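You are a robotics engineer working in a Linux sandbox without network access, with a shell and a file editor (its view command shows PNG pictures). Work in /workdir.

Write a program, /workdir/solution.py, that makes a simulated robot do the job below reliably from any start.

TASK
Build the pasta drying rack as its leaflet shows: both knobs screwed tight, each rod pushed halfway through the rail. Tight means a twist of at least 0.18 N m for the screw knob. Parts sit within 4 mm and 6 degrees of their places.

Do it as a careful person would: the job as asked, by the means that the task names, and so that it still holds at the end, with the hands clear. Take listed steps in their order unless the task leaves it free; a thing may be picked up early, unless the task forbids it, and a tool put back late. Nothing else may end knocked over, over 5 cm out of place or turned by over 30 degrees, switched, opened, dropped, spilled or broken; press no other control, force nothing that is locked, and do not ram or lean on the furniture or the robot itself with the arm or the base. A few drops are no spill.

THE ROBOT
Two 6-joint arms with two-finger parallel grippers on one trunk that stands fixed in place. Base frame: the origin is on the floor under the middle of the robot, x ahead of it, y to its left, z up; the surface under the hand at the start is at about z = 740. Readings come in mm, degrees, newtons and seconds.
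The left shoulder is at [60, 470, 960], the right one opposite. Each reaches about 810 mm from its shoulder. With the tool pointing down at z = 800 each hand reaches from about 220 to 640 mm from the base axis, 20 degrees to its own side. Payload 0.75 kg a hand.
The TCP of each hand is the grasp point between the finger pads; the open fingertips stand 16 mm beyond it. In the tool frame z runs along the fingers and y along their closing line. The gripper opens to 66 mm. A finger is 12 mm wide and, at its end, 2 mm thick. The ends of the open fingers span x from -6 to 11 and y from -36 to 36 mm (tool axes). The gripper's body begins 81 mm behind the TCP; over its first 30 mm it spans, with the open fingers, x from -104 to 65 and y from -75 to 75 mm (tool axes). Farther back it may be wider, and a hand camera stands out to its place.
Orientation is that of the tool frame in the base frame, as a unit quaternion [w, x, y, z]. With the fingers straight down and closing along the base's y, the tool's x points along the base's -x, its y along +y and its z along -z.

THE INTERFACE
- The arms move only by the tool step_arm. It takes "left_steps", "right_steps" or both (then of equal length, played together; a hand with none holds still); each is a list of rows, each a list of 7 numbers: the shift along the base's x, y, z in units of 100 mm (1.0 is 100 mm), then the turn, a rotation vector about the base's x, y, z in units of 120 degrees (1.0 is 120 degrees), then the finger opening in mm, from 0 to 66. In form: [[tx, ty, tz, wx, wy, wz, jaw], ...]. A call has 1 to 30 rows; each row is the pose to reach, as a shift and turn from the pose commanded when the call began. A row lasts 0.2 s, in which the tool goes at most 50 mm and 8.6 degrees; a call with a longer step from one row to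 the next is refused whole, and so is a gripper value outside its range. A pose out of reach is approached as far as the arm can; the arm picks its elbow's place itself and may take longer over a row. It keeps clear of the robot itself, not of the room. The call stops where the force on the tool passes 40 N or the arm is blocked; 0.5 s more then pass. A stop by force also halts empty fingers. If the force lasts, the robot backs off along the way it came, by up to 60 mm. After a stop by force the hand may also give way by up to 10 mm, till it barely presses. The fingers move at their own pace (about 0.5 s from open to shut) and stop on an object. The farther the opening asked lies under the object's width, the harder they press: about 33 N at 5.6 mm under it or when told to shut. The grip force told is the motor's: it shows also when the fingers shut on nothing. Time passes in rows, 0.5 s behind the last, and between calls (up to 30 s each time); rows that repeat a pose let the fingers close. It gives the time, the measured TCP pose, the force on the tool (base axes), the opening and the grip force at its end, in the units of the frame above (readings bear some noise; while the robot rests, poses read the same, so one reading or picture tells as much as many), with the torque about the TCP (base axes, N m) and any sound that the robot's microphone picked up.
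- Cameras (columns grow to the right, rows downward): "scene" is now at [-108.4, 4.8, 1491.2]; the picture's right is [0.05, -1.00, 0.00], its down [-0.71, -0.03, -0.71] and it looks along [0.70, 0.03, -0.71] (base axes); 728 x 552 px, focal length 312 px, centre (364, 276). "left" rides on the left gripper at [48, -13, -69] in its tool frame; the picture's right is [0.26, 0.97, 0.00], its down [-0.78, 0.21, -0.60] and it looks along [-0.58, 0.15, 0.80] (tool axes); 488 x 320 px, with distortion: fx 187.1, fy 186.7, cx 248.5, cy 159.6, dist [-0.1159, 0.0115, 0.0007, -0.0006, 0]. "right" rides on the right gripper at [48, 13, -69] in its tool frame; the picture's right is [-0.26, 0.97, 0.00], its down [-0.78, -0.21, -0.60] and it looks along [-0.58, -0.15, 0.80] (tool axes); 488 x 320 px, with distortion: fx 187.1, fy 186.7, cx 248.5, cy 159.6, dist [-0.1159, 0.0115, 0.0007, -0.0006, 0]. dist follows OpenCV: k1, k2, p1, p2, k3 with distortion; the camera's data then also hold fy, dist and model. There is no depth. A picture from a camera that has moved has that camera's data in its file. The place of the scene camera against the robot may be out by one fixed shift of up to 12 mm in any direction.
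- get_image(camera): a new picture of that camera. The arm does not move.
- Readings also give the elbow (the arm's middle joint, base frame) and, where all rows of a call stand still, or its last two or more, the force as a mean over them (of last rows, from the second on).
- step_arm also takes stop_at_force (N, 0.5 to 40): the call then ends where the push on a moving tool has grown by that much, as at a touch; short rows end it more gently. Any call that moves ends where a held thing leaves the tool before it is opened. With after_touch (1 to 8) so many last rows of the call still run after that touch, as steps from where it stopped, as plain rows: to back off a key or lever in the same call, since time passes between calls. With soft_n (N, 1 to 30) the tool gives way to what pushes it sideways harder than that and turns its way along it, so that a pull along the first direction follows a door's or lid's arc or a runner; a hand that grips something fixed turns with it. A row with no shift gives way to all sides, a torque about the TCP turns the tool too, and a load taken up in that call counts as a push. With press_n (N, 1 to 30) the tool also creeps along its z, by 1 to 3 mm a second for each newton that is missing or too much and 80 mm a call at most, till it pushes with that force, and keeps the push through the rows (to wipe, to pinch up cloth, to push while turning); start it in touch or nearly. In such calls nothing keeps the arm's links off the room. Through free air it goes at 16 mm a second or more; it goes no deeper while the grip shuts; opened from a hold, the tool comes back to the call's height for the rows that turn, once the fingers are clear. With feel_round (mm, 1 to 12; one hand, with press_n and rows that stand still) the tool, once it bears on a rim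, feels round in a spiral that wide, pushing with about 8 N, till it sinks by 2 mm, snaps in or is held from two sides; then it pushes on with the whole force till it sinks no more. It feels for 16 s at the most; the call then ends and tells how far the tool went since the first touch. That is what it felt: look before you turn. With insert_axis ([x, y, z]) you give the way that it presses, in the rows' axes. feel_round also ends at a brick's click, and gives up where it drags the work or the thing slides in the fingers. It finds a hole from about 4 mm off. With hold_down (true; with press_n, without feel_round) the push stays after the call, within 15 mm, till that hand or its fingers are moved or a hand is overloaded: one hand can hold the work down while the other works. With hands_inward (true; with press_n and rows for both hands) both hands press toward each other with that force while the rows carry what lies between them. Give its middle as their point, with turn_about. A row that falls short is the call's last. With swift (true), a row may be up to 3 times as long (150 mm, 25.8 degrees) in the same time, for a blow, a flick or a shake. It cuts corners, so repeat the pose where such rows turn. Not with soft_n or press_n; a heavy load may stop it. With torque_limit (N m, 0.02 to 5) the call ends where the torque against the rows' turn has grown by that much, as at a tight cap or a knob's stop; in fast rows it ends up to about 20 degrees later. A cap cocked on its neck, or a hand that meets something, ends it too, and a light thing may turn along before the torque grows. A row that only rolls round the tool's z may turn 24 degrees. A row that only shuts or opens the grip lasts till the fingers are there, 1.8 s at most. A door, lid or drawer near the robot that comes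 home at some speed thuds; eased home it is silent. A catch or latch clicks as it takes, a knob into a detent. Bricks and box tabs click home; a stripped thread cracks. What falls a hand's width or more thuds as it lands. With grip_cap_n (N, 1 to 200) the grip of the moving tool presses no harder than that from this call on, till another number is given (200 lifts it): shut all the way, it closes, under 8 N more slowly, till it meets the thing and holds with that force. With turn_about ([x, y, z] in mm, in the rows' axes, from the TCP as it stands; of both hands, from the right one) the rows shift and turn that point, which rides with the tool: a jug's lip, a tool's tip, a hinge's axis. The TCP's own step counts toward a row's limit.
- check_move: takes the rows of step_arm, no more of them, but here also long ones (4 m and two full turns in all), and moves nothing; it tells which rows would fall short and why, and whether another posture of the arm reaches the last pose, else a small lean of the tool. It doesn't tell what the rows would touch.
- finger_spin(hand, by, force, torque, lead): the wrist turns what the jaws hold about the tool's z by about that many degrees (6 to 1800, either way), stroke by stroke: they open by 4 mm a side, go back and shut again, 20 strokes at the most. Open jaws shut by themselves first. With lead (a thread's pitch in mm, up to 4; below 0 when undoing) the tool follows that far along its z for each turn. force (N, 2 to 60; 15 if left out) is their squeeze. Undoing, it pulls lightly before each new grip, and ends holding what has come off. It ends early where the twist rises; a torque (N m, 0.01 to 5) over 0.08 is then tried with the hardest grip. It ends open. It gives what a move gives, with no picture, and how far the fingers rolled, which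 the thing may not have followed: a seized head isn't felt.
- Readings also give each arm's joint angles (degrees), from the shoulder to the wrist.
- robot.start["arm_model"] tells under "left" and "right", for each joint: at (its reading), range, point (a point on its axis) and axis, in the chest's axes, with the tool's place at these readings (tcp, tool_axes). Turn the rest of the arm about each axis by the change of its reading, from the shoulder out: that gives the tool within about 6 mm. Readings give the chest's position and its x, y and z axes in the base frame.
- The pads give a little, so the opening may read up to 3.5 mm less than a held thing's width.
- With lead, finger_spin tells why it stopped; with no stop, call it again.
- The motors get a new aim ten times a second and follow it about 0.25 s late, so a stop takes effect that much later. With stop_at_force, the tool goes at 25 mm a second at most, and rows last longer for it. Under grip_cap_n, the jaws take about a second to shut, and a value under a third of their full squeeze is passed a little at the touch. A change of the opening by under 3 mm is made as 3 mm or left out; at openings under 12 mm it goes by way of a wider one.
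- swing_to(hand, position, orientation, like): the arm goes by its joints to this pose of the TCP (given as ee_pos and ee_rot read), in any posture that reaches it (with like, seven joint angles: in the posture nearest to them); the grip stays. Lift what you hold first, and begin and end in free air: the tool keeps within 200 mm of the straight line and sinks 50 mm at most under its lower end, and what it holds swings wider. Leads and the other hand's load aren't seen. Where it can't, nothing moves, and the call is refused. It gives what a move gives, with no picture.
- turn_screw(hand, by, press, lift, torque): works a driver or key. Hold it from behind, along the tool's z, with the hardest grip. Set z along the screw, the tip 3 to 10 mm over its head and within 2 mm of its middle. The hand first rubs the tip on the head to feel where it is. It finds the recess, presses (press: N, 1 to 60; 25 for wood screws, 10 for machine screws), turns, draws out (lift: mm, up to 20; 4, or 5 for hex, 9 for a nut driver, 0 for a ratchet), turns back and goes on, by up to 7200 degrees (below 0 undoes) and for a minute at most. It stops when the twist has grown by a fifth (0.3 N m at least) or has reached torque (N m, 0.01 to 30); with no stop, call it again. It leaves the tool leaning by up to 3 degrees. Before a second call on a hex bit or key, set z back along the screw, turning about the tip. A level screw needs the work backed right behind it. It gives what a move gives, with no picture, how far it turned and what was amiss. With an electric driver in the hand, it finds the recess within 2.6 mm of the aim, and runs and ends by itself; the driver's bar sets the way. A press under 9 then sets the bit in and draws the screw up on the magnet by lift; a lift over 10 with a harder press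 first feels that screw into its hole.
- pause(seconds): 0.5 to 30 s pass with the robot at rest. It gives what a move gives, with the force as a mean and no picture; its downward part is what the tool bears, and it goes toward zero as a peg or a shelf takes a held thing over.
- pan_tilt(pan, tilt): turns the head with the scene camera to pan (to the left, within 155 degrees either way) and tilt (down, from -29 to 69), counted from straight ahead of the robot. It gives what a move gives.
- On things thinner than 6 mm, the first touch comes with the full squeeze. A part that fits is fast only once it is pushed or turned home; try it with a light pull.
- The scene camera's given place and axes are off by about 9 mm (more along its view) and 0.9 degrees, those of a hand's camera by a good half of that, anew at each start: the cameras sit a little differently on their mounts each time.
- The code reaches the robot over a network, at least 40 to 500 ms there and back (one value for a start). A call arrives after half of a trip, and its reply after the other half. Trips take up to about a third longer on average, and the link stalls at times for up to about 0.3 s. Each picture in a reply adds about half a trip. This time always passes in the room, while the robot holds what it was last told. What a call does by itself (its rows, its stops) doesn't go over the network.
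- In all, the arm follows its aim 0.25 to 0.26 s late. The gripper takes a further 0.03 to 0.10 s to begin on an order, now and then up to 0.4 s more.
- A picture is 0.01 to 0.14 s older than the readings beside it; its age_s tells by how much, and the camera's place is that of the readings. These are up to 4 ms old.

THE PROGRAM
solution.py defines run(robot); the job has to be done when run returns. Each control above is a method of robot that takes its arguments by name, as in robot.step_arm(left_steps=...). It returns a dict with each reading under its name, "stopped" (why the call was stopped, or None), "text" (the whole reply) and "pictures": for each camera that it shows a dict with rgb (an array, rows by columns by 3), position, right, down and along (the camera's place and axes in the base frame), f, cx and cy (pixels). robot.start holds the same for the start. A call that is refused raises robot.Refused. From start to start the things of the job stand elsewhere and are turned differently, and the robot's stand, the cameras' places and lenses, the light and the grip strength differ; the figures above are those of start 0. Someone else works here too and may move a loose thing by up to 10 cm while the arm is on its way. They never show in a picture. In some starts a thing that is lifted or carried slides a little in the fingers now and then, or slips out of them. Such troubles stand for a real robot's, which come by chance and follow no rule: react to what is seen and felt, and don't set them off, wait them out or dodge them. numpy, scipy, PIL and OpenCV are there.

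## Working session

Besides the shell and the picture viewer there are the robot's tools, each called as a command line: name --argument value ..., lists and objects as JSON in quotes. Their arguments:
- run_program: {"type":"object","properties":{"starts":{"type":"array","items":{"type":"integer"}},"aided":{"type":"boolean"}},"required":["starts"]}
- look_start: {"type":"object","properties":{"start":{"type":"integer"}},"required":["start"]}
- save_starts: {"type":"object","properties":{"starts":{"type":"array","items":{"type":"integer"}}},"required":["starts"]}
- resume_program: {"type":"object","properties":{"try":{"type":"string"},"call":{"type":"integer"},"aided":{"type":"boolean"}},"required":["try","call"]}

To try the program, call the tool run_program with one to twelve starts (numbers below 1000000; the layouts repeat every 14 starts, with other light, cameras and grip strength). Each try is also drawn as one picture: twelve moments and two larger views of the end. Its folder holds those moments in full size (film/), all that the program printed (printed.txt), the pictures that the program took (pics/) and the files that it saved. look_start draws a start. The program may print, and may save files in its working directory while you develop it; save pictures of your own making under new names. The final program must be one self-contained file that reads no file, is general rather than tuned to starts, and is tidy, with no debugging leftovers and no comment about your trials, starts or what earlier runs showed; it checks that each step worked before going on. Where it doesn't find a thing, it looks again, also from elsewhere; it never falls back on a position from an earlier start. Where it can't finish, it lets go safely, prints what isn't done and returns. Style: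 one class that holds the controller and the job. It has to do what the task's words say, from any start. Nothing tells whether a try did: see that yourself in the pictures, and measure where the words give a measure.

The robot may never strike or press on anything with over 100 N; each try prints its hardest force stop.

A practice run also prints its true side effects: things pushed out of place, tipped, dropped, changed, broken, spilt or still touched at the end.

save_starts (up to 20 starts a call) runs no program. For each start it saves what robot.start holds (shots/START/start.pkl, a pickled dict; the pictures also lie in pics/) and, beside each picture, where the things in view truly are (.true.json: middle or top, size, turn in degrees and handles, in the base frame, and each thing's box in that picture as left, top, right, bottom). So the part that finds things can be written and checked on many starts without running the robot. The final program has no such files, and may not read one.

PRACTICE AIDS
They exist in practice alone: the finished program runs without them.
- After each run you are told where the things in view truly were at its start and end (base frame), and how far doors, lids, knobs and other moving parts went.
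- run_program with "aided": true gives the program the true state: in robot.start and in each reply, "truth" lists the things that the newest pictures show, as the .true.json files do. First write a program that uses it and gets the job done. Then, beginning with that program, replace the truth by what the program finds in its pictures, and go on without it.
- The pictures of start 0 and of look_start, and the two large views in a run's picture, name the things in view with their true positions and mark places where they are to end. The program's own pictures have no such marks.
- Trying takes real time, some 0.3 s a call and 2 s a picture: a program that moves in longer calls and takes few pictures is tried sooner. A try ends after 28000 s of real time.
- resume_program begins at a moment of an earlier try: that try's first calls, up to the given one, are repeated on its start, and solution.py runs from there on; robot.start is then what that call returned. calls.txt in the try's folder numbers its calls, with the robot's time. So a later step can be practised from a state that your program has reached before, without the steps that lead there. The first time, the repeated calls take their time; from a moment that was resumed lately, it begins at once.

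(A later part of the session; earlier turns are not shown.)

```bash
cd /workdir; cat src/b_see.py
```

```text
class PastaRack:
    """The controller and the job."""

    def __init__(self, robot):
        self.robot = robot
        self.rng = np.random.default_rng(0)
        self.nodes, self.P = {}, np.zeros((0, 0))
        self.white, self.fixtures = {}, {"platform": PLATFORM, "mast": MAST}
        self.aim, self.jaw = {}, {hand: OPEN for hand in HANDS}
        self.heading = {hand: np.ones(6, int) for hand in HANDS}
        self.trim = {hand: np.zeros((2, 6)) for hand in HANDS}
        self.barred = {hand: [] for hand in HANDS}
        self.seats, self.tight, self.suspects, self.bench, self.unrest = {}, set(), set(), pose(), 0
        self.q, self.opening, self.errors, self.visited = {}, {}, {}, {hand: [HOME] for hand in HANDS}
        for hand in HANDS:
            self.add(hand, hand + " stand", pose(), WOBBLE)
        self.read(robot.start)
        self.lens = {hand: lens_of(robot.start["pictures"][hand], tool_pose(hand, self.q[hand]), 1) for hand in HANDS}
        self.uncalibrate()

    # ------------------------------------------------------------ the filter

    def add(self, name, parent, T, sigma, kind=None):
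        """Enters a frame into the filter, or enters it anew, with fresh uncertainty."""
        if name in self.nodes:
            slot = self.nodes[name].slot
        else:
            slot = slice(len(self.P), len(self.P) + len(sigma))
            self.P = np.pad(self.P, (0, len(sigma)))
        self.P[slot], self.P[:, slot] = 0, 0
        self.P[slot, slot] = np.diag(np.square(sigma)) if np.ndim(sigma) == 1 else sigma
        self.nodes[name] = SimpleNamespace(parent=parent, T=T, slot=slot, kind=kind)
        return self.nodes[name]

    def uncalibrate(self):
        """Takes the arms and cameras to be as they are told, with all the errors that they may have."""
        self.lens.pop("scene", None)
        for hand in HANDS:
            self.add(hand + " stand", None, pose(SHOULDER[hand]), [5, 5, 5, 0.3, 0.3, 0.01])
            self.add(hand + " camera", hand, self.lens[hand].mount, [4, 4, 9, 0.5, 0.5, 0.5])
            self.errors[hand] = self.add(hand + " joints", None, None, JOINT_ERRORS)
            self.errors[hand].value = np.zeros(12)

    def read(self, reply):
        self.reply, self.halted = reply, reply["stopped"] or "out of reach" in reply["text"]
        for hand in HANDS:
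            w, *xyz = reply[hand + "_ee_rot"]
            told = pose(reply[hand + "_ee_pos"], Rotation.from_quat([*xyz, w]).as_rotvec() / DEG)
            self.locate(hand, np.delete(np.array(reply[hand + "_joint angles"], float), 2), 0.035, told)
            self.opening[hand] = reply[hand + "_gripper_width"]

    def locate(self, hand, q, sigma, told):
        """Takes in joint angles of some accuracy, refined by the tool's pose as it is told."""
        F = links(hand, q)
        weight = np.array([10, 10, 10, 15, 15, 15])
        J = adjoint(inv(F[6])) @ joint_twists(hand, F) * weight[:, None]
        q = q + np.linalg.solve(J.T @ J + np.eye(6) / sigma**2, J.T @ (twist(inv(F[6]) @ told) * weight))
        node, keep = self.nodes[hand], np.exp(-np.linalg.norm(q - self.q.get(hand, q)) / 80)
        node.T = nudge(keep * twist(node.T))
        self.P[node.slot] *= keep
        self.P[:, node.slot] *= keep
        self.P[node.slot, node.slot] += (1 - keep**2) * np.diag(np.square(WOBBLE))
        self.q[hand] = q

    def true_angles(self, hand, q):
        offset, give = self.errors[hand].value.reshape(2, 6)
        return q + offset + give * loads(hand, q)

    def true_links(self, hand, q):
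        stand = self.nodes[hand + " stand"].T @ pose(-SHOULDER[hand])
        F = stand @ links(hand, self.true_angles(hand, q))
        F[..., 6, :, :] = F[..., 6, :, :] @ self.nodes[hand].T
        return F

    def where(self, name):
        if name is None:
            return np.eye(4)
        if name in HANDS:
            return self.true_links(name, self.q[name])[6]
        return self.where(self.nodes[name].parent) @ self.nodes[name].T

    def sensitivity(self, name):
        """How a frame moves, as a twist in the base frame, with each entry of the state."""
        if name is None:
            return np.zeros((6, len(self.P)))
        node = self.nodes[name]
        G = self.sensitivity(node.parent)
        G[:, node.slot] += adjoint(self.where(name))
        if name in HANDS:
            J = joint_twists(name, self.true_links(name, self.q[name]))
            G[:, self.errors[name].slot] = np.hstack([J, J * loads(name, self.q[name])])
        return G

    def relative(self, name, viewer):
        """A frame's pose in another one, and how that pose moves with the state."""
        T = self.where(name)
        G = adjoint(inv(T)) @ (self.sensitivity(name) - self.sensitivity(viewer))
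        return inv(self.where(viewer)) @ T, G

    def doubt(self, name, viewer):
        G = self.relative(name, viewer)[1]
        return G @ self.P @ G.T

    def fuse(self, name, viewer, measured, information, gradient):
        """Iterated Kalman update with a measurement of one frame's pose in another."""
        total = np.zeros(len(self.P))
        for _ in range(3):
            T, G = self.relative(name, viewer)
            gain = self.P @ G.T @ inv(np.eye(6) + information @ G @ self.P @ G.T)
            step = gain @ (gradient + information @ (G @ total - twist(inv(measured) @ T))) - total
            total += step
            for node in self.nodes.values():
                if node.T is None:
                    node.value += step[node.slot]
                else:
                    node.T = node.T @ nudge(step[node.slot])
        self.P -= gain @ information @ G @ self.P
        self.P = (self.P + self.P.T) / 2

    # ------------------------------------------------------------ seeing

    def parts(self, kind=None):
        return [n for n, node in self.nodes.items() if node.kind and kind in (None, node.kind)]

    def loose(self, kind=None):
        return [n for n in self.parts(kind) if self.nodes[n].parent is None]

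    def mounted(self, kind=None):
        return [n for n in self.parts(kind) if self.nodes[n].parent not in (None, *HANDS)]

    def boxes(self, names, grow=0.0):
        return [(T @ pose(centre), np.add(half, grow)) for n in names for T in [self.where(n)]
                for centre, half in SHAPES[self.nodes[n].kind].boxes]

    def balls(self, hand, q=None, opening=None, load=None):
        """Balls that cover an arm at joint angles q, and those of its load (in the tool frame)."""
        F = self.true_links(hand, self.q[hand] if q is None else q)
        tool = hand_balls(hand, self.opening[hand] if opening is None else opening)
        groups = [(1, np.vstack([chain(0 * X, 300 * Z, 50, 35, 6), [*UPPER_ARM, 50]])), (2, chain(0 * X, 250 * X, 50, 42, 6)),
                  (6, tool if load is None else np.vstack([tool, load]))]
        centres = np.concatenate([carry(F[..., k, :, :], b[:, :3]) for k, b in groups], -2)
        radii = np.concatenate([b[:, 3] for _, b in groups])
        return np.concatenate([centres, np.broadcast_to(radii[:, None], centres[..., :1].shape)], -1)

    def photo(self, camera):
        """A picture, white-balanced on the bare table."""
        picture = self.robot.get_image(camera=camera)["pictures"][camera]
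        if camera in HANDS:
            self.locate(camera, self.q[camera], 0.3, camera_pose(picture) @ inv(self.lens[camera].mount))
        elif camera not in self.lens:
            self.lens[camera] = lens_of(picture, pose(), 3)
            self.add(camera + " camera", None, self.lens[camera].mount, [8, 8, 16, 0.8, 0.8, 0.8])
        self.add("shot", camera + " camera", pose(), SHOT)
        view = SimpleNamespace(camera=camera, lens=self.lens[camera])
        self.refresh(view)
        table = lattice(np.arange(240, 760, 15), np.arange(-400, 500, 15), [TABLE])
        table = carry(inv(view.T), table[~hidden(table, view.T[:3, 3], self.boxes(self.parts(), 10), view.balls)])
        u, v = project(view.lens, table[in_picture(view.lens, table)]).astype(int).T
        if len(u) > 60 or camera not in self.white:
            colours = picture["rgb"][v, u].astype(np.float32)
            self.white[camera] = np.median(colours[colours.sum(1) >= np.median(colours.sum(1))], 0)
        view.image = picture["rgb"] / self.white[camera]
        return view

    def refresh(self, view):
        """Notes where the camera, the arms and the base are for the newest picture."""
        view.T, view.balls = self.where("shot"), np.vstack([self.balls(h) for h in HANDS])
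        view.base = self.where("base 1") if "base 1" in self.parts() else None
        view.doubt = self.doubt("shot", None) * (view.base is None)

    def align(self, views):
        """Shifts earlier pictures by what has been learnt about the base's place since."""
        for view in views:
            if view.base is not None:
                shift = self.where("base 1") @ inv(view.base)
                view.T, view.base, view.balls[:, :3] = shift @ view.T, shift @ view.base, carry(shift, view.balls[:, :3])

    def surroundings(self, but=None):
        """The boxes of the parts, and of the wooden ones, against which wood shows no edge."""
        names = [n for n in self.parts() if n != but]
        return self.boxes(names, 1.5), self.boxes([n for n in names if SHAPES[self.nodes[n].kind].material == WOOD], 0.5)

    def contour(self, view, kind, T, surroundings):
        """The visible outline of a part at pose T, and how its pixels move outward with that pose."""
        shape, seen_from = SHAPES[kind], inv(view.T) @ T
        rows = np.vstack([shape.outline, shape.outline[shape.outline[:, 14] == 0]])
        centre, tangent, face1, face2 = rows[:, :12].reshape(-1, 4, 3).transpose(1, 0, 2)
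        sight = unit(inv(seen_from)[:3, 3] - centre)
        out = unit(np.cross(tangent, sight))
        out[len(shape.outline):] *= -1
        flat = rows[:, 14] == 1
        out[flat] = face2[flat]
        keep = np.minimum((out * face1).sum(1), (out * face2).sum(1)) >= 0
        facing = np.array([(sight * face1).sum(1), (sight * face2).sum(1)])
        keep &= (np.abs(facing).max(0) > 0.1) | ~face1.any(1)
        # Seen at a grazing angle, the slate mirrors the table.
        keep &= (facing.max(0) > 0.25) | (rows[:, 13] != SLATE)
        keep[flat] = facing[0, flat] > 0.25
        points = centre + rows[:, 12:13] * out
        keep &= in_picture(view.lens, carry(seen_from, points))
        own = [(T @ pose(c), np.subtract(half, shape.inset)) for c, half in shape.boxes]
        eye, spots, (solid, wooden) = view.T[:3, 3], carry(T, points[keep]), surroundings
        backed = hidden(spots, 11 * spots - 10 * eye, wooden, view.balls[:0]) & (rows[keep, 13] <= SLATE)
        keep[keep] = ~hidden(spots, eye, solid + own, view.balls) & ~backed
        points, tangent, out = points[keep], tangent[keep], out[keep]
        uv, ahead, beside = (project(view.lens, carry(seen_from, points + d))
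                             for d in (0, 0.1 * tangent, 0.1 * out))
        normal = unit((ahead - uv)[:, ::-1] * [1, -1])
        normal *= np.sign((normal * (beside - uv)).sum(1))[:, None]
        weight = np.minimum(1, 10 * np.linalg.norm(ahead - uv, axis=1))
        moved = project(view.lens, carry(seen_from @ nudge(0.01 * np.eye(6)), points))
        return uv, normal, rows[keep, 13].astype(int), weight, ((moved - uv) * normal).sum(-1).T / 0.01

    @staticmethod
    def temper(view, information, count):
        """A factor that allows for the likeness of neighbouring points' errors, and for the outline's."""
        return inv((1 + count / 50) * view.lens.noise**2 * np.eye(6) + information @ np.diag(np.square(MODEL_ERROR)))

    def fit(self, view, kind, start, doubt, surroundings, x=np.zeros(6), limit=30):
        """Fits a part's outline to a picture, given a pose with this covariance and a first guess."""
        prior, reach, spread = inv(doubt + 1e-6 * np.eye(6)), None, 0
        for _ in range(6):
            T = start @ nudge(x)
            uv, normal, material, weight, J = self.contour(view, kind, T, surroundings)
            if len(uv) < 8:
                return SimpleNamespace(T=start, shown=0, matched=0, share=0, wrong=0, score=0, spread=spread, shift=0)
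            first = reach is None
            if first:
                spread = np.sqrt(((J @ doubt) * J).sum(1).max())
                reach = np.clip(3 * spread, 3, limit)
            found, polarity = edge_candidates(view.image, uv, normal, material, int(reach))
            d = np.zeros(8)
            if first:
                guesses = self.rng.multivariate_normal(np.zeros(6), doubt, int(50 * reach), method="eigh")
                guesses *= min(1, reach / spread / 2.5)
                guesses[0] = 0
                miss = np.abs((guesses @ J.T)[..., None] - found).min(-1)
                score = np.exp(-miss**2 / (0.03 * reach**2 + 1)) @ weight
                d[:6] = guesses[(score - 0.1 * ((guesses @ prior) * guesses).sum(1)).argmax()]
            for k in range(7):
                pick = np.abs(found - (J @ d[:6])[:, None]).argmin(1)[:, None]
                K = np.c_[J, np.ones(len(J)), np.take_along_axis(polarity, pick, 1)]
                offset = np.take_along_axis(found, pick, 1)[:, 0]
                miss = offset - K @ d
                w = np.clip(1 - (miss / max(1.3, 0.45 * reach * 0.8**k))**2, 0, 1)**2 * weight / 0.4**2
                A, b = K.T @ (w[:, None] * K) + np.diag([0] * 6 + [16, 10]), K.T @ (w * offset)
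                d = np.linalg.solve(A + np.pad(prior, (0, 2)), b - np.r_[prior @ x, 0, 0])
            x = x + d[:6]
            if reach <= 3 and not first:
                break
            reach = max(3, reach / 2.5)
        good = np.abs(offset - K @ d) < 1
        across = (J @ d[:6])[:, None, None] + np.array([[-2.0], [2.0]])
        inner, outer = sample(view.image, uv[:, None] + across * normal[:, None]).transpose(1, 0, 2)
        wrong = (~good & (material == SHAPES[kind].material) & ~looks_like(SHAPES[kind].material, inner)
                 & (np.linalg.norm(inner - outer, axis=1) < 0.3 * outer.mean(1)) & (inner.mean(1) > 0.3))
        # The edges' brightness bias is eliminated.
        bias = A[:6, 6:] @ inv(A[6:, 6:])
        A, b = A[:6, :6] - bias @ A[6:, :6], b[:6] - bias @ b[6:]
        temper = self.temper(view, A, good.sum())
        shown = max((good | (material == SHAPES[kind].material)).sum(), 1)
        return SimpleNamespace(T=start @ nudge(x), about=T, information=temper @ A, gradient=temper @ b,
                               shown=shown, matched=good.sum(), share=good.sum() / shown, wrong=wrong.sum() / shown,
                               score=good.sum() - wrong.sum() - 0.5 * x @ prior @ x, spread=spread, shift=np.abs(J @ x).max(),
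                               surprise=np.sqrt(x @ prior @ x), uv=uv, good=good, miss=offset - K @ d, bad=wrong, material=material)

    def track(self, view, names, play):
        """Updates the filter with these parts' outlines in the newest picture.

        For some parts, play holds the covariance of a shift that they may have made, along with
        all that is mounted on them.
        """
        results, shifts = {}, np.zeros_like(self.P)
        for name, covariance in play.items():
            shifts[self.nodes[name].slot, self.nodes[name].slot] = covariance
        for name in names:
            G = self.relative(name, "shot")[1]
            still, doubt = G @ self.P @ G.T, G @ (self.P + shifts) @ G.T
            given = (view, self.nodes[name].kind, self.where(name), doubt, self.surroundings(name))
            fit = self.fit(*given)
            for guess in self.rng.multivariate_normal(np.zeros(6), doubt, int(min(2 * fit.spread, 30)), method="eigh"):
                if fit.share < 0.8 or fit.wrong > 0.04:
                    fit = max(fit, self.fit(*given, guess, 12), key=lambda f: f.score)
            fit.seen = (fit.matched >= 10 + fit.shift / 2 and fit.share > min(0.35 + 0.03 * fit.shift, 0.65)
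                        and fit.wrong < 0.12 and fit.surprise < 7)
            if fit.seen:
                pull = fit.gradient + fit.information @ twist(inv(self.where(name)) @ fit.about)
                stayed, moved = (pull @ S @ np.linalg.solve(M, pull) - np.linalg.slogdet(M)[1]
                                 for S in (still, doubt) for M in [np.eye(6) + fit.information @ S])
                fit.moved = moved > stayed + 3
                if fit.moved:
                    made = shifts * G.any(0)
                    self.P, shifts = self.P + made, shifts - made
                self.fuse(name, "shot", inv(view.T) @ fit.about, fit.information, fit.gradient)
                self.refresh(view)
            results[name] = fit
        return results

    def look(self, camera, names=None, play={}):
        view = self.photo(camera)
        if self.mounted():
            slides = {n: np.diag([9, 0.04, 0.04, 0, 0.2, 0.2]) for n in self.mounted("rod")}
            play = {"base 1": self.resting(self.where("base 1"), 2, spin=1), **slides, **play}
        view.fits = self.track(view, self.parts() if names is None else names, play)
        return view

    def evidence(self, view, material, known):
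        """For each pixel, how much it speaks for a part of this material that isn't known yet."""
        eye = view.T[:3, 3]
        far = eye + 2000 * rays(view.lens) @ view.T[:3, :3].T

        def covered(boxes, balls):
            mask = np.concatenate([hidden(chunk, eye, boxes, balls) for chunk in np.array_split(far, 20)])
            mask = mask.reshape(view.lens.size[::-1] // 2).astype(np.uint8)
            return cv2.resize(mask, tuple(view.lens.size), interpolation=cv2.INTER_NEAREST) > 0

        alike = [n for n in known if SHAPES[self.nodes[n].kind].material != SLATE]
        dark = [] if material == WOOD else [box for n, box in self.fixtures.items() if n.startswith(("platform", "rest"))]
        value = np.where(looks_like(BARE, view.image), -1.5, -0.3)
        value[covered(self.boxes(known, 2), view.balls[:0])] = 0
        value[looks_like(material, view.image)] = 1
        value[covered(self.boxes(alike, 3) + dark, view.balls)] = 0
        return cv2.GaussianBlur(value, (0, 0), 0.7)

    def search(self, kind, views, count, lies):
        """Poses of up to so many parts of a kind that these pictures show and the filter lacks."""
        shape, known = SHAPES[kind], self.parts()
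        maps = [self.evidence(view, shape.material, known) for view in views]

        def support(points):
            total = 0
            for view, value in zip(views, maps):
                local = carry(inv(view.T), points.reshape(-1, 3))
                uv = np.clip(project(view.lens, local).round().astype(int), 0, view.lens.size - 1)
                total = total + value[uv[:, 1], uv[:, 0]] * in_picture(view.lens, local, 0)
            return total.reshape(points.shape[:-1])

        guesses = []
        for lie in lies:
            spots = lattice(np.arange(190, 820, 3), np.arange(-600, 700, 3), [TABLE])
            spots = spots[np.argsort(-support(spots + carry(lie, shape.inside).mean(0)))[:2500]]
            x = np.c_[np.repeat(spots, 12, 0), self.rng.uniform(-180, 180, 12 * len(spots))]
            for spread in (3, 2, 1, 1):
                T = pose(x[:, :3], x[:, 3:] * Z) @ lie
                score = support(carry(T, shape.inside)).mean(1)
                cell = np.round(np.c_[x[:, :2] / 12, x[:, 3] % 180 / 20])
                order = np.argsort(-score)
                best = order[np.sort(np.unique(cell[order], axis=0, return_index=True)[1])[:300]]
                x = np.vstack([x[best], np.repeat(x[best], 20, 0)
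                               + spread * self.rng.normal(size=(20 * len(best), 4)) * [1, 1, 0, 1.5]])
            guesses += [(score[k], T[k]) for k in best if score[k] > 0.3]

        def overlap(A, B, within):
            a, b = carry(A, shape.inside), carry(B, shape.inside)
            return (np.linalg.norm(a[:, None] - b, axis=-1).min(1) < within).mean()

        tried, fitted, sure, around = [], [], [], self.surroundings()
        for _, T in sorted(guesses, key=lambda g: -g[0]):
            if any(overlap(T, other, 8) > 0.4 for other in tried) or any(overlap(T, other, 12) for other in sure):
                continue
            if len(tried) == 6 + 3 * count or len(sure) == count:
                break
            tried.append(T)
            for view in views + views:
                fit = self.fit(view, kind, T, self.resting(T, 2.5), around)
                T = fit.T if fit.share > 0.45 else T
            fits = [self.fit(view, kind, T, self.resting(T, 2.5) + self.leeway(view, T), around) for view in views]
            share, wrong = self.tally(fits)
            if share > 0.7 and wrong < (0.12 if kind == "base" else 0.06):
                fitted.append((sum(1.5 * f.matched - 0.5 * f.shown for f in fits), T))
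                sure += [T] * int(share > 0.8 and wrong < 0.02)
        found = []
        for _, T in sorted(fitted, key=lambda g: -g[0]):
            if len(found) < count and not any(overlap(T, other, 12) for other in found):
                found.append(T)
        return found

    @staticmethod
    def tally(fits):
        """The share of an outline that the best two pictures bear out, and the share that all of them gainsay."""
        best = sorted(fits, key=lambda f: f.matched / (f.shown + 15))[-2:]
        return (sum(f.matched for f in best) / (sum(f.shown for f in best) + 10),
                sum(f.wrong * f.shown for f in fits) / (sum(f.shown for f in fits) + 1))

    @staticmethod
    def leeway(view, T):
        """Covariance of the pose T in a picture whose camera has not been fixed by the base."""
        A = adjoint(inv(T) @ view.T)
        return A @ view.doubt @ A.T

    @staticmethod
    def resting(T, sigma, level=0.05, spin=None):
        """Covariance, in its own frame, of a part that lies on the table at about this pose."""
        turn = np.kron(np.eye(2), T[:3, :3].T)
        return turn @ np.diag(np.square([sigma, sigma, level, level, level, spin or sigma])) @ turn.T
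```

```bash
cd /workdir; cat src/c_move.py
```

```text
    # ------------------------------------------------------------ moving

    def reach(self, hand, T):
        """The readings at which the tool truly has the pose(s) T; NaN where it can't."""
        stand = self.nodes[hand + " stand"].T @ pose(-SHOULDER[hand])
        true = joint_angles(hand, inv(stand) @ T @ inv(self.nodes[hand].T))
        q = 2 * true - self.true_angles(hand, np.nan_to_num(true))
        within = ((q > JOINT_RANGE[:, 0]) & (q < JOINT_RANGE[:, 1])).all(-1, keepdims=True)
        return np.where(within, q, np.nan)

    def load(self, hand):
        """Balls that cover what a hand holds, in its tool frame."""
        for name in self.parts():
            node = self.nodes[name]
            if node.parent == hand:
                balls = SHAPES[node.kind].balls
                return np.c_[carry(node.T, balls[:, :3]), balls[:, 3]]
        return None

    def arm(self, hand, q=None):
        return self.balls(hand, q, load=self.load(hand)).reshape(-1, 4)

    def obstacles(self, hand, ignore=()):
        names = [n for n in self.parts() if n not in ignore and not (hand and self.nodes[n].parent == hand)]
        return self.boxes(names) + [box for n, box in self.fixtures.items() if n not in ignore]

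    def clearance(self, hand, q, boxes, other=None, opening=None, load=None):
        """The free space round an arm at joint angles q.

        The fingers alone may come down to the table, and the hand keeps off the arm's pedestal and the axis over it.
        """
        balls = self.balls(hand, q, opening, load)[..., 5:, :]
        centres, radii = balls[..., :3], balls[..., 3]
        free = centres[..., 2] - TABLE - np.where(radii >= 20, 14, -8)
        free[..., 8:] = np.minimum(free[..., 8:], np.linalg.norm(centres[..., 8:, :2] - SHOULDER[hand][:2], axis=-1) - PEDESTAL)
        for T, half in boxes:
            outside = np.abs((centres - T[:3, 3]) @ T[:3, :3]) - half
            free = np.minimum(free, np.linalg.norm(np.maximum(outside, 0), axis=-1))
        if other is not None:
            squared = (centres**2).sum(-1)[..., None] - 2 * centres @ other[:, :3].T + (other[:, :3]**2).sum(-1)
            free = np.minimum(free, (np.sqrt(np.abs(squared)) - other[:, 3]).min(-1) - 12)
        return np.min([(free - radii).min(-1)] + [60 * self.effort(q - barred) - 15 for barred in self.barred[hand]], 0)

    def strain(self, hand, poses, opening, ignore=(), room=6):
        """How awkward these tool poses are, given the room wanted round them; infinite where they can't be taken."""
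        q = self.reach(hand, poses)
        cost, ok = np.full(poses.shape[:-2], np.inf), ~np.isnan(q[..., 0])
        q = q[ok]
        if len(q):
            boxes = self.obstacles(hand, ignore)
            free = np.concatenate([self.clearance(hand, some, boxes, None, opening)
                                   for some in np.array_split(q, len(q) // 500 + 1)])
            limit = np.minimum(q - JOINT_RANGE[:, 0], JOINT_RANGE[:, 1] - q)
            cost[ok] = np.where(free < -1, np.inf, (np.maximum(1 - limit / [20, 10, 35, 20, 25, 20], 0)**2).sum(1) * 4
                                + (q[:, 3] / 90)**2 + np.maximum(room - free, 0) / 6)
        return cost

    @staticmethod
    def effort(dq):
        """Roughly the seconds that a change of the joint angles takes."""
        return np.linalg.norm(dq * [1, 1, 0.8, 0.9, 0.9, 0.9], axis=-1) / 35

    def route(self, hand, goal, margin=21):
        """A path of joint angles to the goal that keeps clear of everything, or None."""
        ends = np.array([self.q[hand], goal])
        scene = (self.obstacles(hand), self.arm(OTHER[hand]), self.jaw[hand] or None, self.load(hand))
        at_ends = self.clearance(hand, ends, *scene) - 4

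        def free(q):
            need = (at_ends + 25 * self.effort(q[:, None] - ends)).min(1)
            return self.clearance(hand, q, *scene) >= np.minimum(need, margin)

        def leg(a, b):
            return np.linspace(stops[a], stops[b], int(self.effort(stops[b] - stops[a]) / 0.07) + 2)[1:]

        size, lift = self.rng.uniform(0.25, 1.3, (250, 1))**2, self.rng.uniform(0, 1.3, (250, 6)) * [0, -35, -12, 0, 0, 0]
        stops = ends[0] + self.rng.uniform(-0.3, 1.3, (250, 1)).clip(0, 1) * (goal - ends[0])
        stops = np.clip(stops + size * (lift + self.rng.normal(size=(250, 6)) * [16, 10, 16, 14, 18, 25]), *JOINT_RANGE.T)
        stops = np.vstack([ends, stops[free(stops)]])
        effort = self.effort(stops[:, None] - stops)
        cost, cleared = effort + 0.1, set()
        for _ in range(400):
            before, legs, b = dijkstra(cost, indices=0, return_predecessors=True)[1], [], 1
            while before[b] >= 0:
                legs, b = [(before[b], b)] + legs, before[b]
            for a, b in set(legs) - cleared:
                if free(leg(a, b)[::4]).all() and free(leg(a, b)).all():
                    cleared.add((a, b))
                else:
                    # Legs that are much like a blocked one are tried later.
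                    cost += 0.4 * np.exp(-np.add.outer(effort[a], effort[b]))
                    cost[a, b] = np.inf
            if legs and cleared.issuperset(legs):
                return np.vstack([leg(a, b) for a, b in legs])
        return self.route(hand, goal, 8) if margin > 8 else None

    def lag(self, hand, q, heading):
        """How far the soft joints rest from their aim, having last moved in these directions."""
        load = loads(hand, q)
        return (SAG * load - (2 * heading - 1) * (FRICTION + LOAD_FRICTION * np.abs(load))
                + self.trim[hand][heading, np.arange(6)])

    def send(self, hand, poses, **options):
        """Plays commanded poses as rows; tells whether they all ran."""
        while len(poses):
            start = self.aim[hand]
            turns = Rotation.from_matrix(poses[:30, :3, :3] @ start[:3, :3].T).as_rotvec() / DEG
            n = np.r_[np.linalg.norm(turns, axis=1) > 160, True].argmax()
            rows = np.c_[(poses[:n, :3, 3] - start[:3, 3]) / 100, turns[:n] / 120, np.full(n, self.jaw[hand])]
            self.read(self.robot.step_arm(**{hand + "_steps": rows.tolist()}, **options))
            self.aim[hand], poses = poses[n - 1], poses[n:]
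            if self.halted:
                self.bumped = self.reply["stopped"]
                self.regain(hand)
                return False
        return True

    def regain(self, hand):
        """Makes the commanded pose known again after the robot has changed it by itself."""
        q = self.q[hand] - self.lag(hand, self.q[hand], self.heading[hand])
        try:
            self.swing(hand, q)
        except self.robot.Refused:
            self.aim[hand] = tool_pose(hand, self.q[hand])

    def drive(self, hand, path, pace=44.0, push=None):
        """Follows joint angles at a pace (mm a row), aiming ahead of the joints' friction.

        A move in touch with something is given a push: the force that the tool is to exert.
        """
        heading, passed, aims = self.heading[hand], self.q[hand], []
        for q in path:
            turned = np.abs(q - passed) > [0.06, 0.12, 0.15, 0.2, 0.2, 0.2]
            heading, passed = np.where(turned, q > passed, heading), np.where(turned, q, passed)
            aims.append(q - self.lag(hand, q, heading))
            if push is not None:
                F = links(hand, q)
                torque = np.r_[push, DEG * np.cross(F[6, :3, 3], push)] @ joint_twists(hand, F)
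                aims[-1] += torque / DEG / 1000 / STIFFNESS
        self.heading[hand] = heading
        aims, wanted = tool_pose(hand, np.array(aims)), tool_pose(hand, np.vstack([self.q[hand], path]))
        rows, last, mark = [], self.aim[hand], 0
        for k, aim in enumerate(aims):
            if k + 1 < len(aims):
                distance, angle = gap(last, aims[k + 1])
                if distance < 46 and angle < 8 and gap(wanted[mark], wanted[k + 2])[0] < pace:
                    continue
            d = twist(inv(last) @ aim)
            n = int(max(np.linalg.norm(d[:3]) / 46, np.linalg.norm(d[3:]) / 8)) + 1
            rows += list(last @ nudge(np.outer(np.arange(1, n + 1) / n, d)))
            last, mark = aim, k + 1
        if not self.send(hand, np.array(rows + [last])):
            return False
        if push is None:
            self.trim[hand][heading, np.arange(6)] += 0.4 * np.clip(self.q[hand] - path[-1], -1, 1)
        return True

    def journey(self, hand, goal):
        """Goes to joint angles by a free path, if there is one. Postures that the arm can't pass are barred."""
        for _ in range(3):
            path = self.route(hand, goal)
            if path is None or self.drive(hand, path):
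                return path is not None
            self.barred[hand].append(path[min(self.effort(path - self.q[hand]).argmin() + 4, len(path) - 1)])
            if self.bumped:
                raise Setback(f"the {hand} arm was stopped on its way")
        return False

    def travel(self, hand, goal):
        """Goes to joint angles by a free path, sending the other arm home if it is in the way."""
        if np.isnan(goal[0]):
            raise Setback(f"the {hand} arm does not reach")
        crowded = self.clearance(hand, goal, [], self.arm(OTHER[hand]) + [0, 0, 0, 50]) < self.clearance(hand, goal, []).clip(None, 0)
        if crowded or not self.journey(hand, goal):
            self.go_home(OTHER[hand])
            if not self.journey(hand, goal):
                raise Setback(f"the {hand} arm found no free way")

    def go_home(self, hand):
        if np.abs(self.q[hand] - HOME).max() > 4 and not self.journey(hand, HOME):
            raise Setback(f"the {hand} arm found no free way home")

    def glide(self, hand, goal, pace=10.0, push=None):
        """Moves the tool in a straight line to a true pose."""
        start = self.where(hand)
        d = twist(inv(start) @ goal)
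        n = int(max(np.linalg.norm(d[:3]) / min(pace, 10), np.linalg.norm(d[3:]) / 2)) + 1
        path = self.reach(hand, start @ nudge(np.outer(np.arange(1, n + 1) / n, d)))
        path = path[~np.isnan(path[:, 0])]
        return len(path) > 0 and self.drive(hand, path, pace, push)

    def settle(self, hand, goal, within=(1.0, 1.0, 2.0), tries=4):
        """Corrects the tool's pose till it is so near the goal along the base's axes."""
        for _ in range(tries):
            T = self.where(hand)
            if (np.abs(goal[:3, 3] - T[:3, 3]) < within).all() and gap(T, goal)[1] < 0.8:
                return
            self.glide(hand, goal)

    def set_jaw(self, hand, opening, force=200):
        self.jaw[hand] = opening
        self.send(hand, np.array([self.aim[hand]]), grip_cap_n=force)

    def roll(self, hand, angle, step=23.5, **options):
        """Rolls the tool about its z, by any angle; returns the twist that it then exerts, and why it stopped."""
        n, axis = int(np.ceil(abs(angle) / step)), self.aim[hand][:3, 2]
        rows = np.c_[np.zeros((n, 3)), np.outer(np.arange(1, n + 1) / n, angle * axis / 120), np.full(n, self.jaw[hand])]
        self.read(self.robot.step_arm(**{hand + "_steps": rows.tolist()}, **options))
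        self.aim[hand] = self.aim[hand] @ about(Z, angle)
        self.heading[hand][5] = angle * joint_signs(hand)[5] > 0
        result = -axis @ self.reply[hand + "_wrist_torque"], self.reply["stopped"]
        if self.halted:
            self.regain(hand)
        return result

    def viewpoints(self, hand, points, distance, elevation, margin, claimed=None):
        """Views of points from random free postures; each one tells which of the points it shows."""
        n, mount = 8000, self.nodes[hand + " camera"].T
        centres = (self.rng.choice(points, n) + points.mean(0)) / 2
        R = (about(Z, self.rng.uniform(-180, 180, n)) @ about(Y, 90 + self.rng.uniform(*elevation, n))
             @ about(Z, self.rng.uniform(-180, 180, n)))
        sight = about(Y, -self.rng.uniform(8, 28, n))[:, :3, 2] * self.rng.uniform(*distance, (n, 1))
        q = self.reach(hand, pose(centres) @ R @ pose(-sight - mount[:3, 3]))
        q = q[~np.isnan(q[:, 0])][:1000]
        q = q[self.clearance(hand, q, self.obstacles(hand), self.arm(OTHER[hand], claimed), OPEN) > margin][:150]
        boxes, other = self.boxes(self.parts()), self.balls(OTHER[hand])
        views = [SimpleNamespace(q=angles, effort=self.effort(angles - self.q[hand]), lens=self.lens[hand], T=T,
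                                 balls=np.vstack([balls, other]))
                 for angles, T, balls in zip(q, self.true_links(hand, q)[:, 6] @ mount, self.balls(hand, q, OPEN))]
        for view in views:
            view.shows = in_picture(view.lens, carry(inv(view.T), points), 20) & ~hidden(points, view.T[:3, 3], boxes, view.balls)
        return views

    def visit(self, hand, views, worth):
        """Goes to the best of these views that there is a way to, and returns it."""
        self.jaw[hand] = OPEN
        return next((view for view in sorted(views, key=worth, reverse=True)[:3] if self.journey(hand, view.q)), None)
```

```bash
cd /workdir; cat src/d_job.py src/e_base.py
```

```text
    # ------------------------------------------------------------ getting to know the scene

    def wake_up(self):
        """Lifts both hands and takes them out of the head camera's way."""
        for hand in HANDS:
            self.aim[hand] = tool_pose(hand, self.q[hand])
            rise = np.linspace(0, max(1, 1080 - self.aim[hand][2, 3]), 5)[1:]
            self.send(hand, pose(np.outer(rise, Z)) @ self.aim[hand])
        for hand in HANDS:
            self.swing(hand, HOME)
        self.read(self.robot.pan_tilt(pan=4, tilt=50))

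    def swing(self, hand, q):
        """Goes by the joints to a posture; afterwards the commanded pose is known exactly."""
        T = tool_pose(hand, q)
        *xyz, w = Rotation.from_matrix(T[:3, :3]).as_quat().tolist()
        self.read(self.robot.swing_to(hand=hand, position=T[:3, 3].tolist(), orientation=[w, *xyz],
                                      like=np.insert(q, 2, 0).tolist()))
        self.aim[hand] = tool_pose(hand, self.q[hand]) if self.reply["stopped"] else T

    def missing(self, kind):
        return [n for n in (f"{kind} {k + 1}" for k in range(SHAPES[kind].count)) if n not in self.parts()]

    def enter(self, kind, views, lies):
        """Searches pictures, the last one the newest, for the parts of a kind that are still missing."""
        missing = self.missing(kind)
        for name, T in zip(missing, self.search(kind, views, len(missing), lies) if missing else []):
            if kind == "base" and name in self.nodes:
                T = min(T @ turns(Z, 2), key=lambda option: gap(option, self.nodes[name].T)[1])
            level = 0.5 if kind == "rod" else 0.05
            fit = self.fit(views[-1], kind, T, self.resting(T, 3, level) + self.leeway(views[-1], T), self.surroundings())
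            clear = fit.share > 0.6 and fit.matched >= 20
            self.add(name, None, T, self.resting(T, 20 if clear else 5, level), kind)
            if clear:
                self.fuse(name, "shot", inv(views[-1].T) @ fit.about, fit.information, fit.gradient)
                self.refresh(views[-1])

    def forget(self, names):
        """Gives up what is known of parts, and of what is mounted on them, unless that is the base."""
        for name in names:
            self.forget([n for n in self.mounted() if self.nodes[n].parent == name != "base 1"])
            self.nodes[name].kind = None
            self.tight.discard(name)

    def find(self, views, ways):
        """Searches for missing parts, lying in so many ways, till no more turn up."""
        known = self.parts()
        for kind, shape in SHAPES.items():
            self.align(views)
            self.enter(kind, views, shape.lies[:ways])
            self.forget([n for n in self.loose("rod") if self.buried(n)])
            self.place_rest()
        if self.parts() != known:
            self.find(views, ways)

    def buried(self, name):
        """Whether a rod is thought to lie inside a thicker part, and so is only a side of that."""
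        points = carry(self.where(name), SHAPES["rod"].inside)
        return any((np.abs(carry(inv(T), points)) < half).all(1).mean() > 0.3
                   for T, half in self.boxes(self.loose("rail") + self.loose("post"), 4))

    def orient(self, name, views):
        """Turns a post that lies on the table end for end if the pictures show its stud at the other end."""
        T, boxes = self.where(name), self.surroundings(name)[0]

        def contrast(T):
            values = []
            for view in views:
                across = np.outer(np.arange(-9, 10, 1.5), unit(np.cross(T[:3, 2], T[:3, 3] - view.T[:3, 3])))
                points = carry(T, lattice([0], [0], (160, 168, 176)))[:, None] + across
                local = carry(inv(view.T), points)
                if in_picture(view.lens, local).all() and not hidden(points, view.T[:3, 3], boxes, view.balls).any():
                    values.append(np.median(sample(view.image, project(view.lens, local)).mean(-1).std(1)))
            return np.mean(values or 0.06)

        flipped = T @ pose(POST_HEIGHT * Z, 180 * X)
        if T[2, 2] < 0.5 and contrast(flipped) > contrast(T):
            self.add(name, None, flipped, self.resting(flipped, 2), "post")

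    def fence(self):
        """Shuts off the room beside and behind the parts, where the wall and the leaflets stand."""
        points = np.vstack([[[500, 480, 0]]] + [carry(self.where(n), SHAPES[self.nodes[n].kind].inside) for n in self.parts()])
        self.fixtures["wall"] = (pose((400, points[:, 1].max() + 290, 1200)), np.array([900, 200, 500]))
        for y in (-500, 500):
            far = points[points[:, 1] * y > -25000, 0].max(initial=600)
            self.fixtures[f"back {y}"] = (pose((far + 255, y, TABLE)), np.array([200, 500, 290]))

    def place_rest(self):
        """Enters the rest that rods lie on, as wide as it may be on either side of them."""
        rods = np.array([T for n in self.loose("rod") for T in [self.where(n)] if T[2, 3] > TABLE + 12])
        if len(rods):
            yaw = np.angle(((rods[:, 0, 0] + 1j * rods[:, 1, 0])**2).sum(), deg=True) / 2
            T = pose([*rods[:, :2, 3].mean(0), TABLE], yaw * Z)
            across = carry(inv(T), rods[:, :3, 3])[:, 1]
            T, half = T @ pose((across.max() + across.min()) / 2 * Y), max(200 - np.ptp(across) / 2, 110)
            self.fixtures["rest"] = (T, np.array([76, half, 2]))
            for s in (-1, 1):
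                self.fixtures[f"rest, comb {s}"] = (T @ pose(70 * s * X), np.array([7, half, 18]))

    def note_clutter(self, views):
        """Enters boxes round whatever else these pictures show on the table."""
        self.fixtures = {n: box for n, box in self.fixtures.items() if not n.startswith("clutter")}
        xs, ys = np.arange(240, 800, 5), np.arange(-650, 550, 5)
        cells, shown, bare = lattice(xs, ys, [TABLE + 8]), 0, 0
        for view in views:
            local = carry(inv(view.T), cells)
            shows = in_picture(view.lens, local) & ~hidden(cells, view.T[:3, 3], self.boxes(self.parts(), 4), view.balls)
            colours = sample(view.image, project(view.lens, local).reshape(len(ys), -1, 2)).reshape(-1, 3)
            shown, bare = shown + shows, bare + (shows & looks_like(BARE, colours))
        taken = (bare < 0.4 * shown) & (shown > 2) & (self.room([])(cells @ [1, 1j, 0]) > 25)
        blobs = cv2.findContours(taken.reshape(len(ys), -1).astype(np.uint8), cv2.RETR_EXTERNAL, cv2.CHAIN_APPROX_NONE)[0]
        for k, blob in enumerate(blobs):
            if len(blob) > 3:
                centre, size, yaw = cv2.minAreaRect(blob * 5)
                self.fixtures[f"clutter {k}"] = (pose((xs[0] + centre[0], ys[0] + centre[1], TABLE), yaw * Z),
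                                                 np.r_[np.array(size) / 2 + 6, 45])

    def tour(self, hand, points, distance, stops, ceiling=0):
        """Looks at points and at the base from postures that differ much, which also calibrates the arm.

        The arm stays above a ceiling, under which things may stand that aren't known yet.
        """
        base = [carry(self.where(n), SHAPES["base"].inside) + 15 * Z for n in self.parts("base")]
        views, count, weights = [], len(points), np.ones(len(points))

        def worth(view):
            novelty = min(self.effort(view.q - np.array(self.visited[hand][-6:])).min(), 2.5)
            return (np.average(view.shows[:count], weights=weights) + 0.02 * view.shows[count:].sum()
                    + 0.2 * novelty - 0.03 * view.effort)

        self.go_home(OTHER[hand])
        self.fixtures["unknown"] = (pose((600, 0, TABLE)), np.array([400, 1000, ceiling]))
        try:
            for _ in range(stops):
                view = self.visit(hand, self.viewpoints(hand, np.vstack([points] + base), distance, (40, 90), 35), worth)
                if view:
                    weights[view.shows[:count]] *= 0.3
                    self.visited[hand].append(view.q)
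                    views.append(self.look(hand))
                    self.enter("base", views[-1:], SHAPES["base"].lies)
            self.go_home(hand)
        finally:
            del self.fixtures["unknown"]
        return views

    def overview(self):
        """Pictures of the whole table from above whatever may stand on it."""
        views = []
        for hand in HANDS:
            self.look(hand, [])
            table = lattice(np.arange(300, 780, 75), SIDE[hand] * np.arange(-30, 500, 75), [TABLE + 40])
            views += self.tour(hand, table, (360, 500), 3, 250)
        return views + [self.look("scene")]

    def inspect(self, names):
        """Pictures of these parts from near by."""
        views = []
        for hand in HANDS:
            mine = [n for n in names if self.where(n)[1, 3] * SIDE[hand] > 0 or self.nodes[n].parent or n == "base 1"]
            if mine:
                points = np.vstack([carry(self.where(n), SHAPES[self.nodes[n].kind].inside[::3]) + 25 * Z for n in mine])
                views += self.tour(hand, points, (200, 320), min(len(mine) + 1, 3), 190 * bool(self.missing("post")))
        return views

    def prune(self, views):
        """Forgets the parts that these pictures show not to be where they are thought to be."""
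        self.align(views)
        for name in self.parts():
            fits = [view.fits[name] for view in views if name in view.fits]
            share, wrong = self.tally(fits)
            if name in self.mounted():
                gone = self.parts("base") and (name in self.suspects or wrong > 0.05) and not self.probe(name, views)
            else:
                gone = sum(fit.shown for fit in fits) > 60 and (wrong > 0.12 or share < 0.55)
            if gone:
                self.forget([name])
        for view in views:
            view.fits = {n: fit for n, fit in view.fits.items() if n in self.parts()}
        self.suspects.clear()

    def probe(self, name, views):
        """Searches for a mounted part all along the way into its seat; tells whether it may be there."""
        seat, kind, around = self.seats[name], self.nodes[name].kind, self.surroundings(name)
        lefts = np.arange(-seat.depth if kind == "rod" else -6, seat.depth, 6)
        sigma = np.r_[1.5 + 2 * np.abs(seat.way), 1, 1, 1]
        places = seat.T @ pose(np.outer(-lefts, seat.way))
        fits = [[self.fit(view, kind, T, np.diag(sigma**2), around) for view in views] for T in self.where(seat.host) @ places]
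        best = max(range(len(fits)), key=lambda k: sum(fit.score for fit in fits[k]))
        share, wrong = self.tally(fits[best])
        if share > 0.6 and gap(places[best], self.nodes[name].T)[0] > 5:
            self.add(name, seat.host, places[best], sigma, kind)
            self.inspect([name])
        return share > 0.6 or wrong < 0.12

    def scan(self):
        """Looks over the table with all cameras, forgets parts that are gone and finds missing ones."""
        self.forget(self.suspects.intersection(self.loose()))
        for attempt in range(4):
            self.fence()
            for hand in HANDS:
                self.go_home(hand)
            if attempt == (0 if self.unrest > 2 else 2):
                self.uncalibrate()
                self.forget(self.loose())
            view = self.look("scene", self.parts("base"))
            self.forget([n for n, fit in view.fits.items() if not fit.seen or fit.share < 0.6])
            self.enter("base", [view], SHAPES["base"].lies)
            views = self.overview()
            self.prune(views)
            anchored = {view.camera for view in views for n, fit in view.fits.items() if n == "base 1" and fit.seen}
            if not anchored.issuperset(HANDS):
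                continue
            known = self.parts()
            for ways in (1, 3):
                self.find(views, ways)
            self.fence()
            self.align(views)
            self.note_clutter(views)
            views += self.inspect([n for n in self.parts() if n not in known])
            self.prune(views)
            for name in set(self.loose("post")) - set(known):
                self.orient(name, views)
            if not any(self.missing(kind) for kind in SHAPES):
                return

    # ------------------------------------------------------------ making room for the work

    def room(self, ignore):
        """A function that tells how far places on the table (x + iy) are from anything on it."""
        cells = lattice(np.arange(100, 900, 4), np.arange(-500, 600, 4), [TABLE + 5])
        taken = np.zeros(len(cells), bool)
        for T, half in self.obstacles(None, ignore):
            local = np.abs((cells - T[:3, 3]) @ T[:3, :3])
            taken |= (local < half + 2 + 200 * (np.abs(T[2, :3]) > 0.9)).all(1)
        field = 4 * cv2.distanceTransform((~taken).reshape(275, 200).astype(np.uint8), cv2.DIST_L2, 5)
        return lambda z: field[np.clip((z.imag + 502) // 4, 0, 274).astype(int),
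                               np.clip((z.real - 98) // 4, 0, 199).astype(int)]

    def drag_plans(self, ignore):
        """Ways to drag the base to where both arms can work, the best first.

        A stroke moves one socket; the base follows like a trailer. Each plan is a cost and a list
        of strokes, and each stroke is the socket and the poses (centre, direction) it leads through.
        """
        room, T = self.room(ignore), self.where("base 1")
        posts = np.array([complex(*self.where(n)[:2, 3]) for n in self.loose("post")])
        discs = np.array([-100, -50, 0, 50, 100, 145 + 45j, 145 - 45j, -145 + 45j, -145 - 45j])
        radii = np.array([58] * 5 + [12] * 4)
        ends = np.repeat([-1, 1], 16)[:, None]
        pull = np.tile(np.exp(2j * np.pi * (np.arange(16) + 1e-4) / 16), 2)[:, None]
        bend = ends * pull.imag / (SOCKET_X + TRAIL)
        spin = np.exp(1j * bend * np.arange(20, 221, 20))
        shift = (pull.real / (1j * bend) + ends * TRAIL) * (spin - 1)

        def space(z, u):
            return (room(z[..., None] + u[..., None] * discs) - radii).min(-1)

        def unfit(z, u):
            skew = np.angle(-u * u, deg=True) / 2 - BENCH_SKEW
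            return (((z - BENCH).real / 20)**2 + ((z - BENCH).imag / 25)**2 + (skew / 7)**2
                    + (np.maximum(35 - space(z, u), 0) / 15)**2)

        z, u = np.array([complex(*T[:2, 3])]), np.array([complex(*T[:2, 0])])
        cost, trails, plans = np.zeros(1), [[]], [(unfit(z, u)[0], [])]
        for _ in range(6):
            zs, us = z[:, None, None] + u[:, None, None] * shift, u[:, None, None] * spin
            free = space(zs, us) > np.minimum(space(z, u) - 3, 14)[:, None, None]
            sockets = np.concatenate([zs[..., :1] * 0 + (z[:, None, None] + u[:, None, None] * ends * SOCKET_X),
                                      zs + us * ends * SOCKET_X], -1)
            roomy = (np.abs(sockets[..., None] - posts) > 90).all(-1)
            near = [np.cumprod(roomy & (np.abs(sockets - complex(*SHOULDER[h][:2])) < 700), -1) for h in HANDS]
            options = np.argwhere(np.cumprod(free, -1) * np.maximum(*near)[..., 1:])
            i, j, k = options.T
            spent = cost[i] + 2 + (k + 1) * (0.05 + 0.15 * np.maximum(-ends * pull.real, 0)[j, 0])
            z, u = zs[i, j, k], us[i, j, k]
            total = spent + unfit(z, u)
            order = np.argsort(total)
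            cell = z.real // 16 + 100 * (z.imag // 16) + 1e4 * (np.angle(u * u, deg=True) // 14)
            first = np.sort(np.unique(cell[order], return_index=True)[1])
            keep = order[np.r_[first[:300], self.rng.permutation(first[300:])[:900]].astype(int)]
            trails = [trails[a] + [(ends[b, 0], zs[a, b, :c + 1].copy(), us[a, b, :c + 1].copy())]
                      for a, b, c in options[keep]]
            plans += zip(total[keep], trails[:60])
            z, u, cost = z[keep], u[keep], spent[keep]
            if not len(keep) or cost.min() + 2 > min(plan[0] for plan in plans):
                break
        return sorted(plans, key=lambda plan: plan[0])
```

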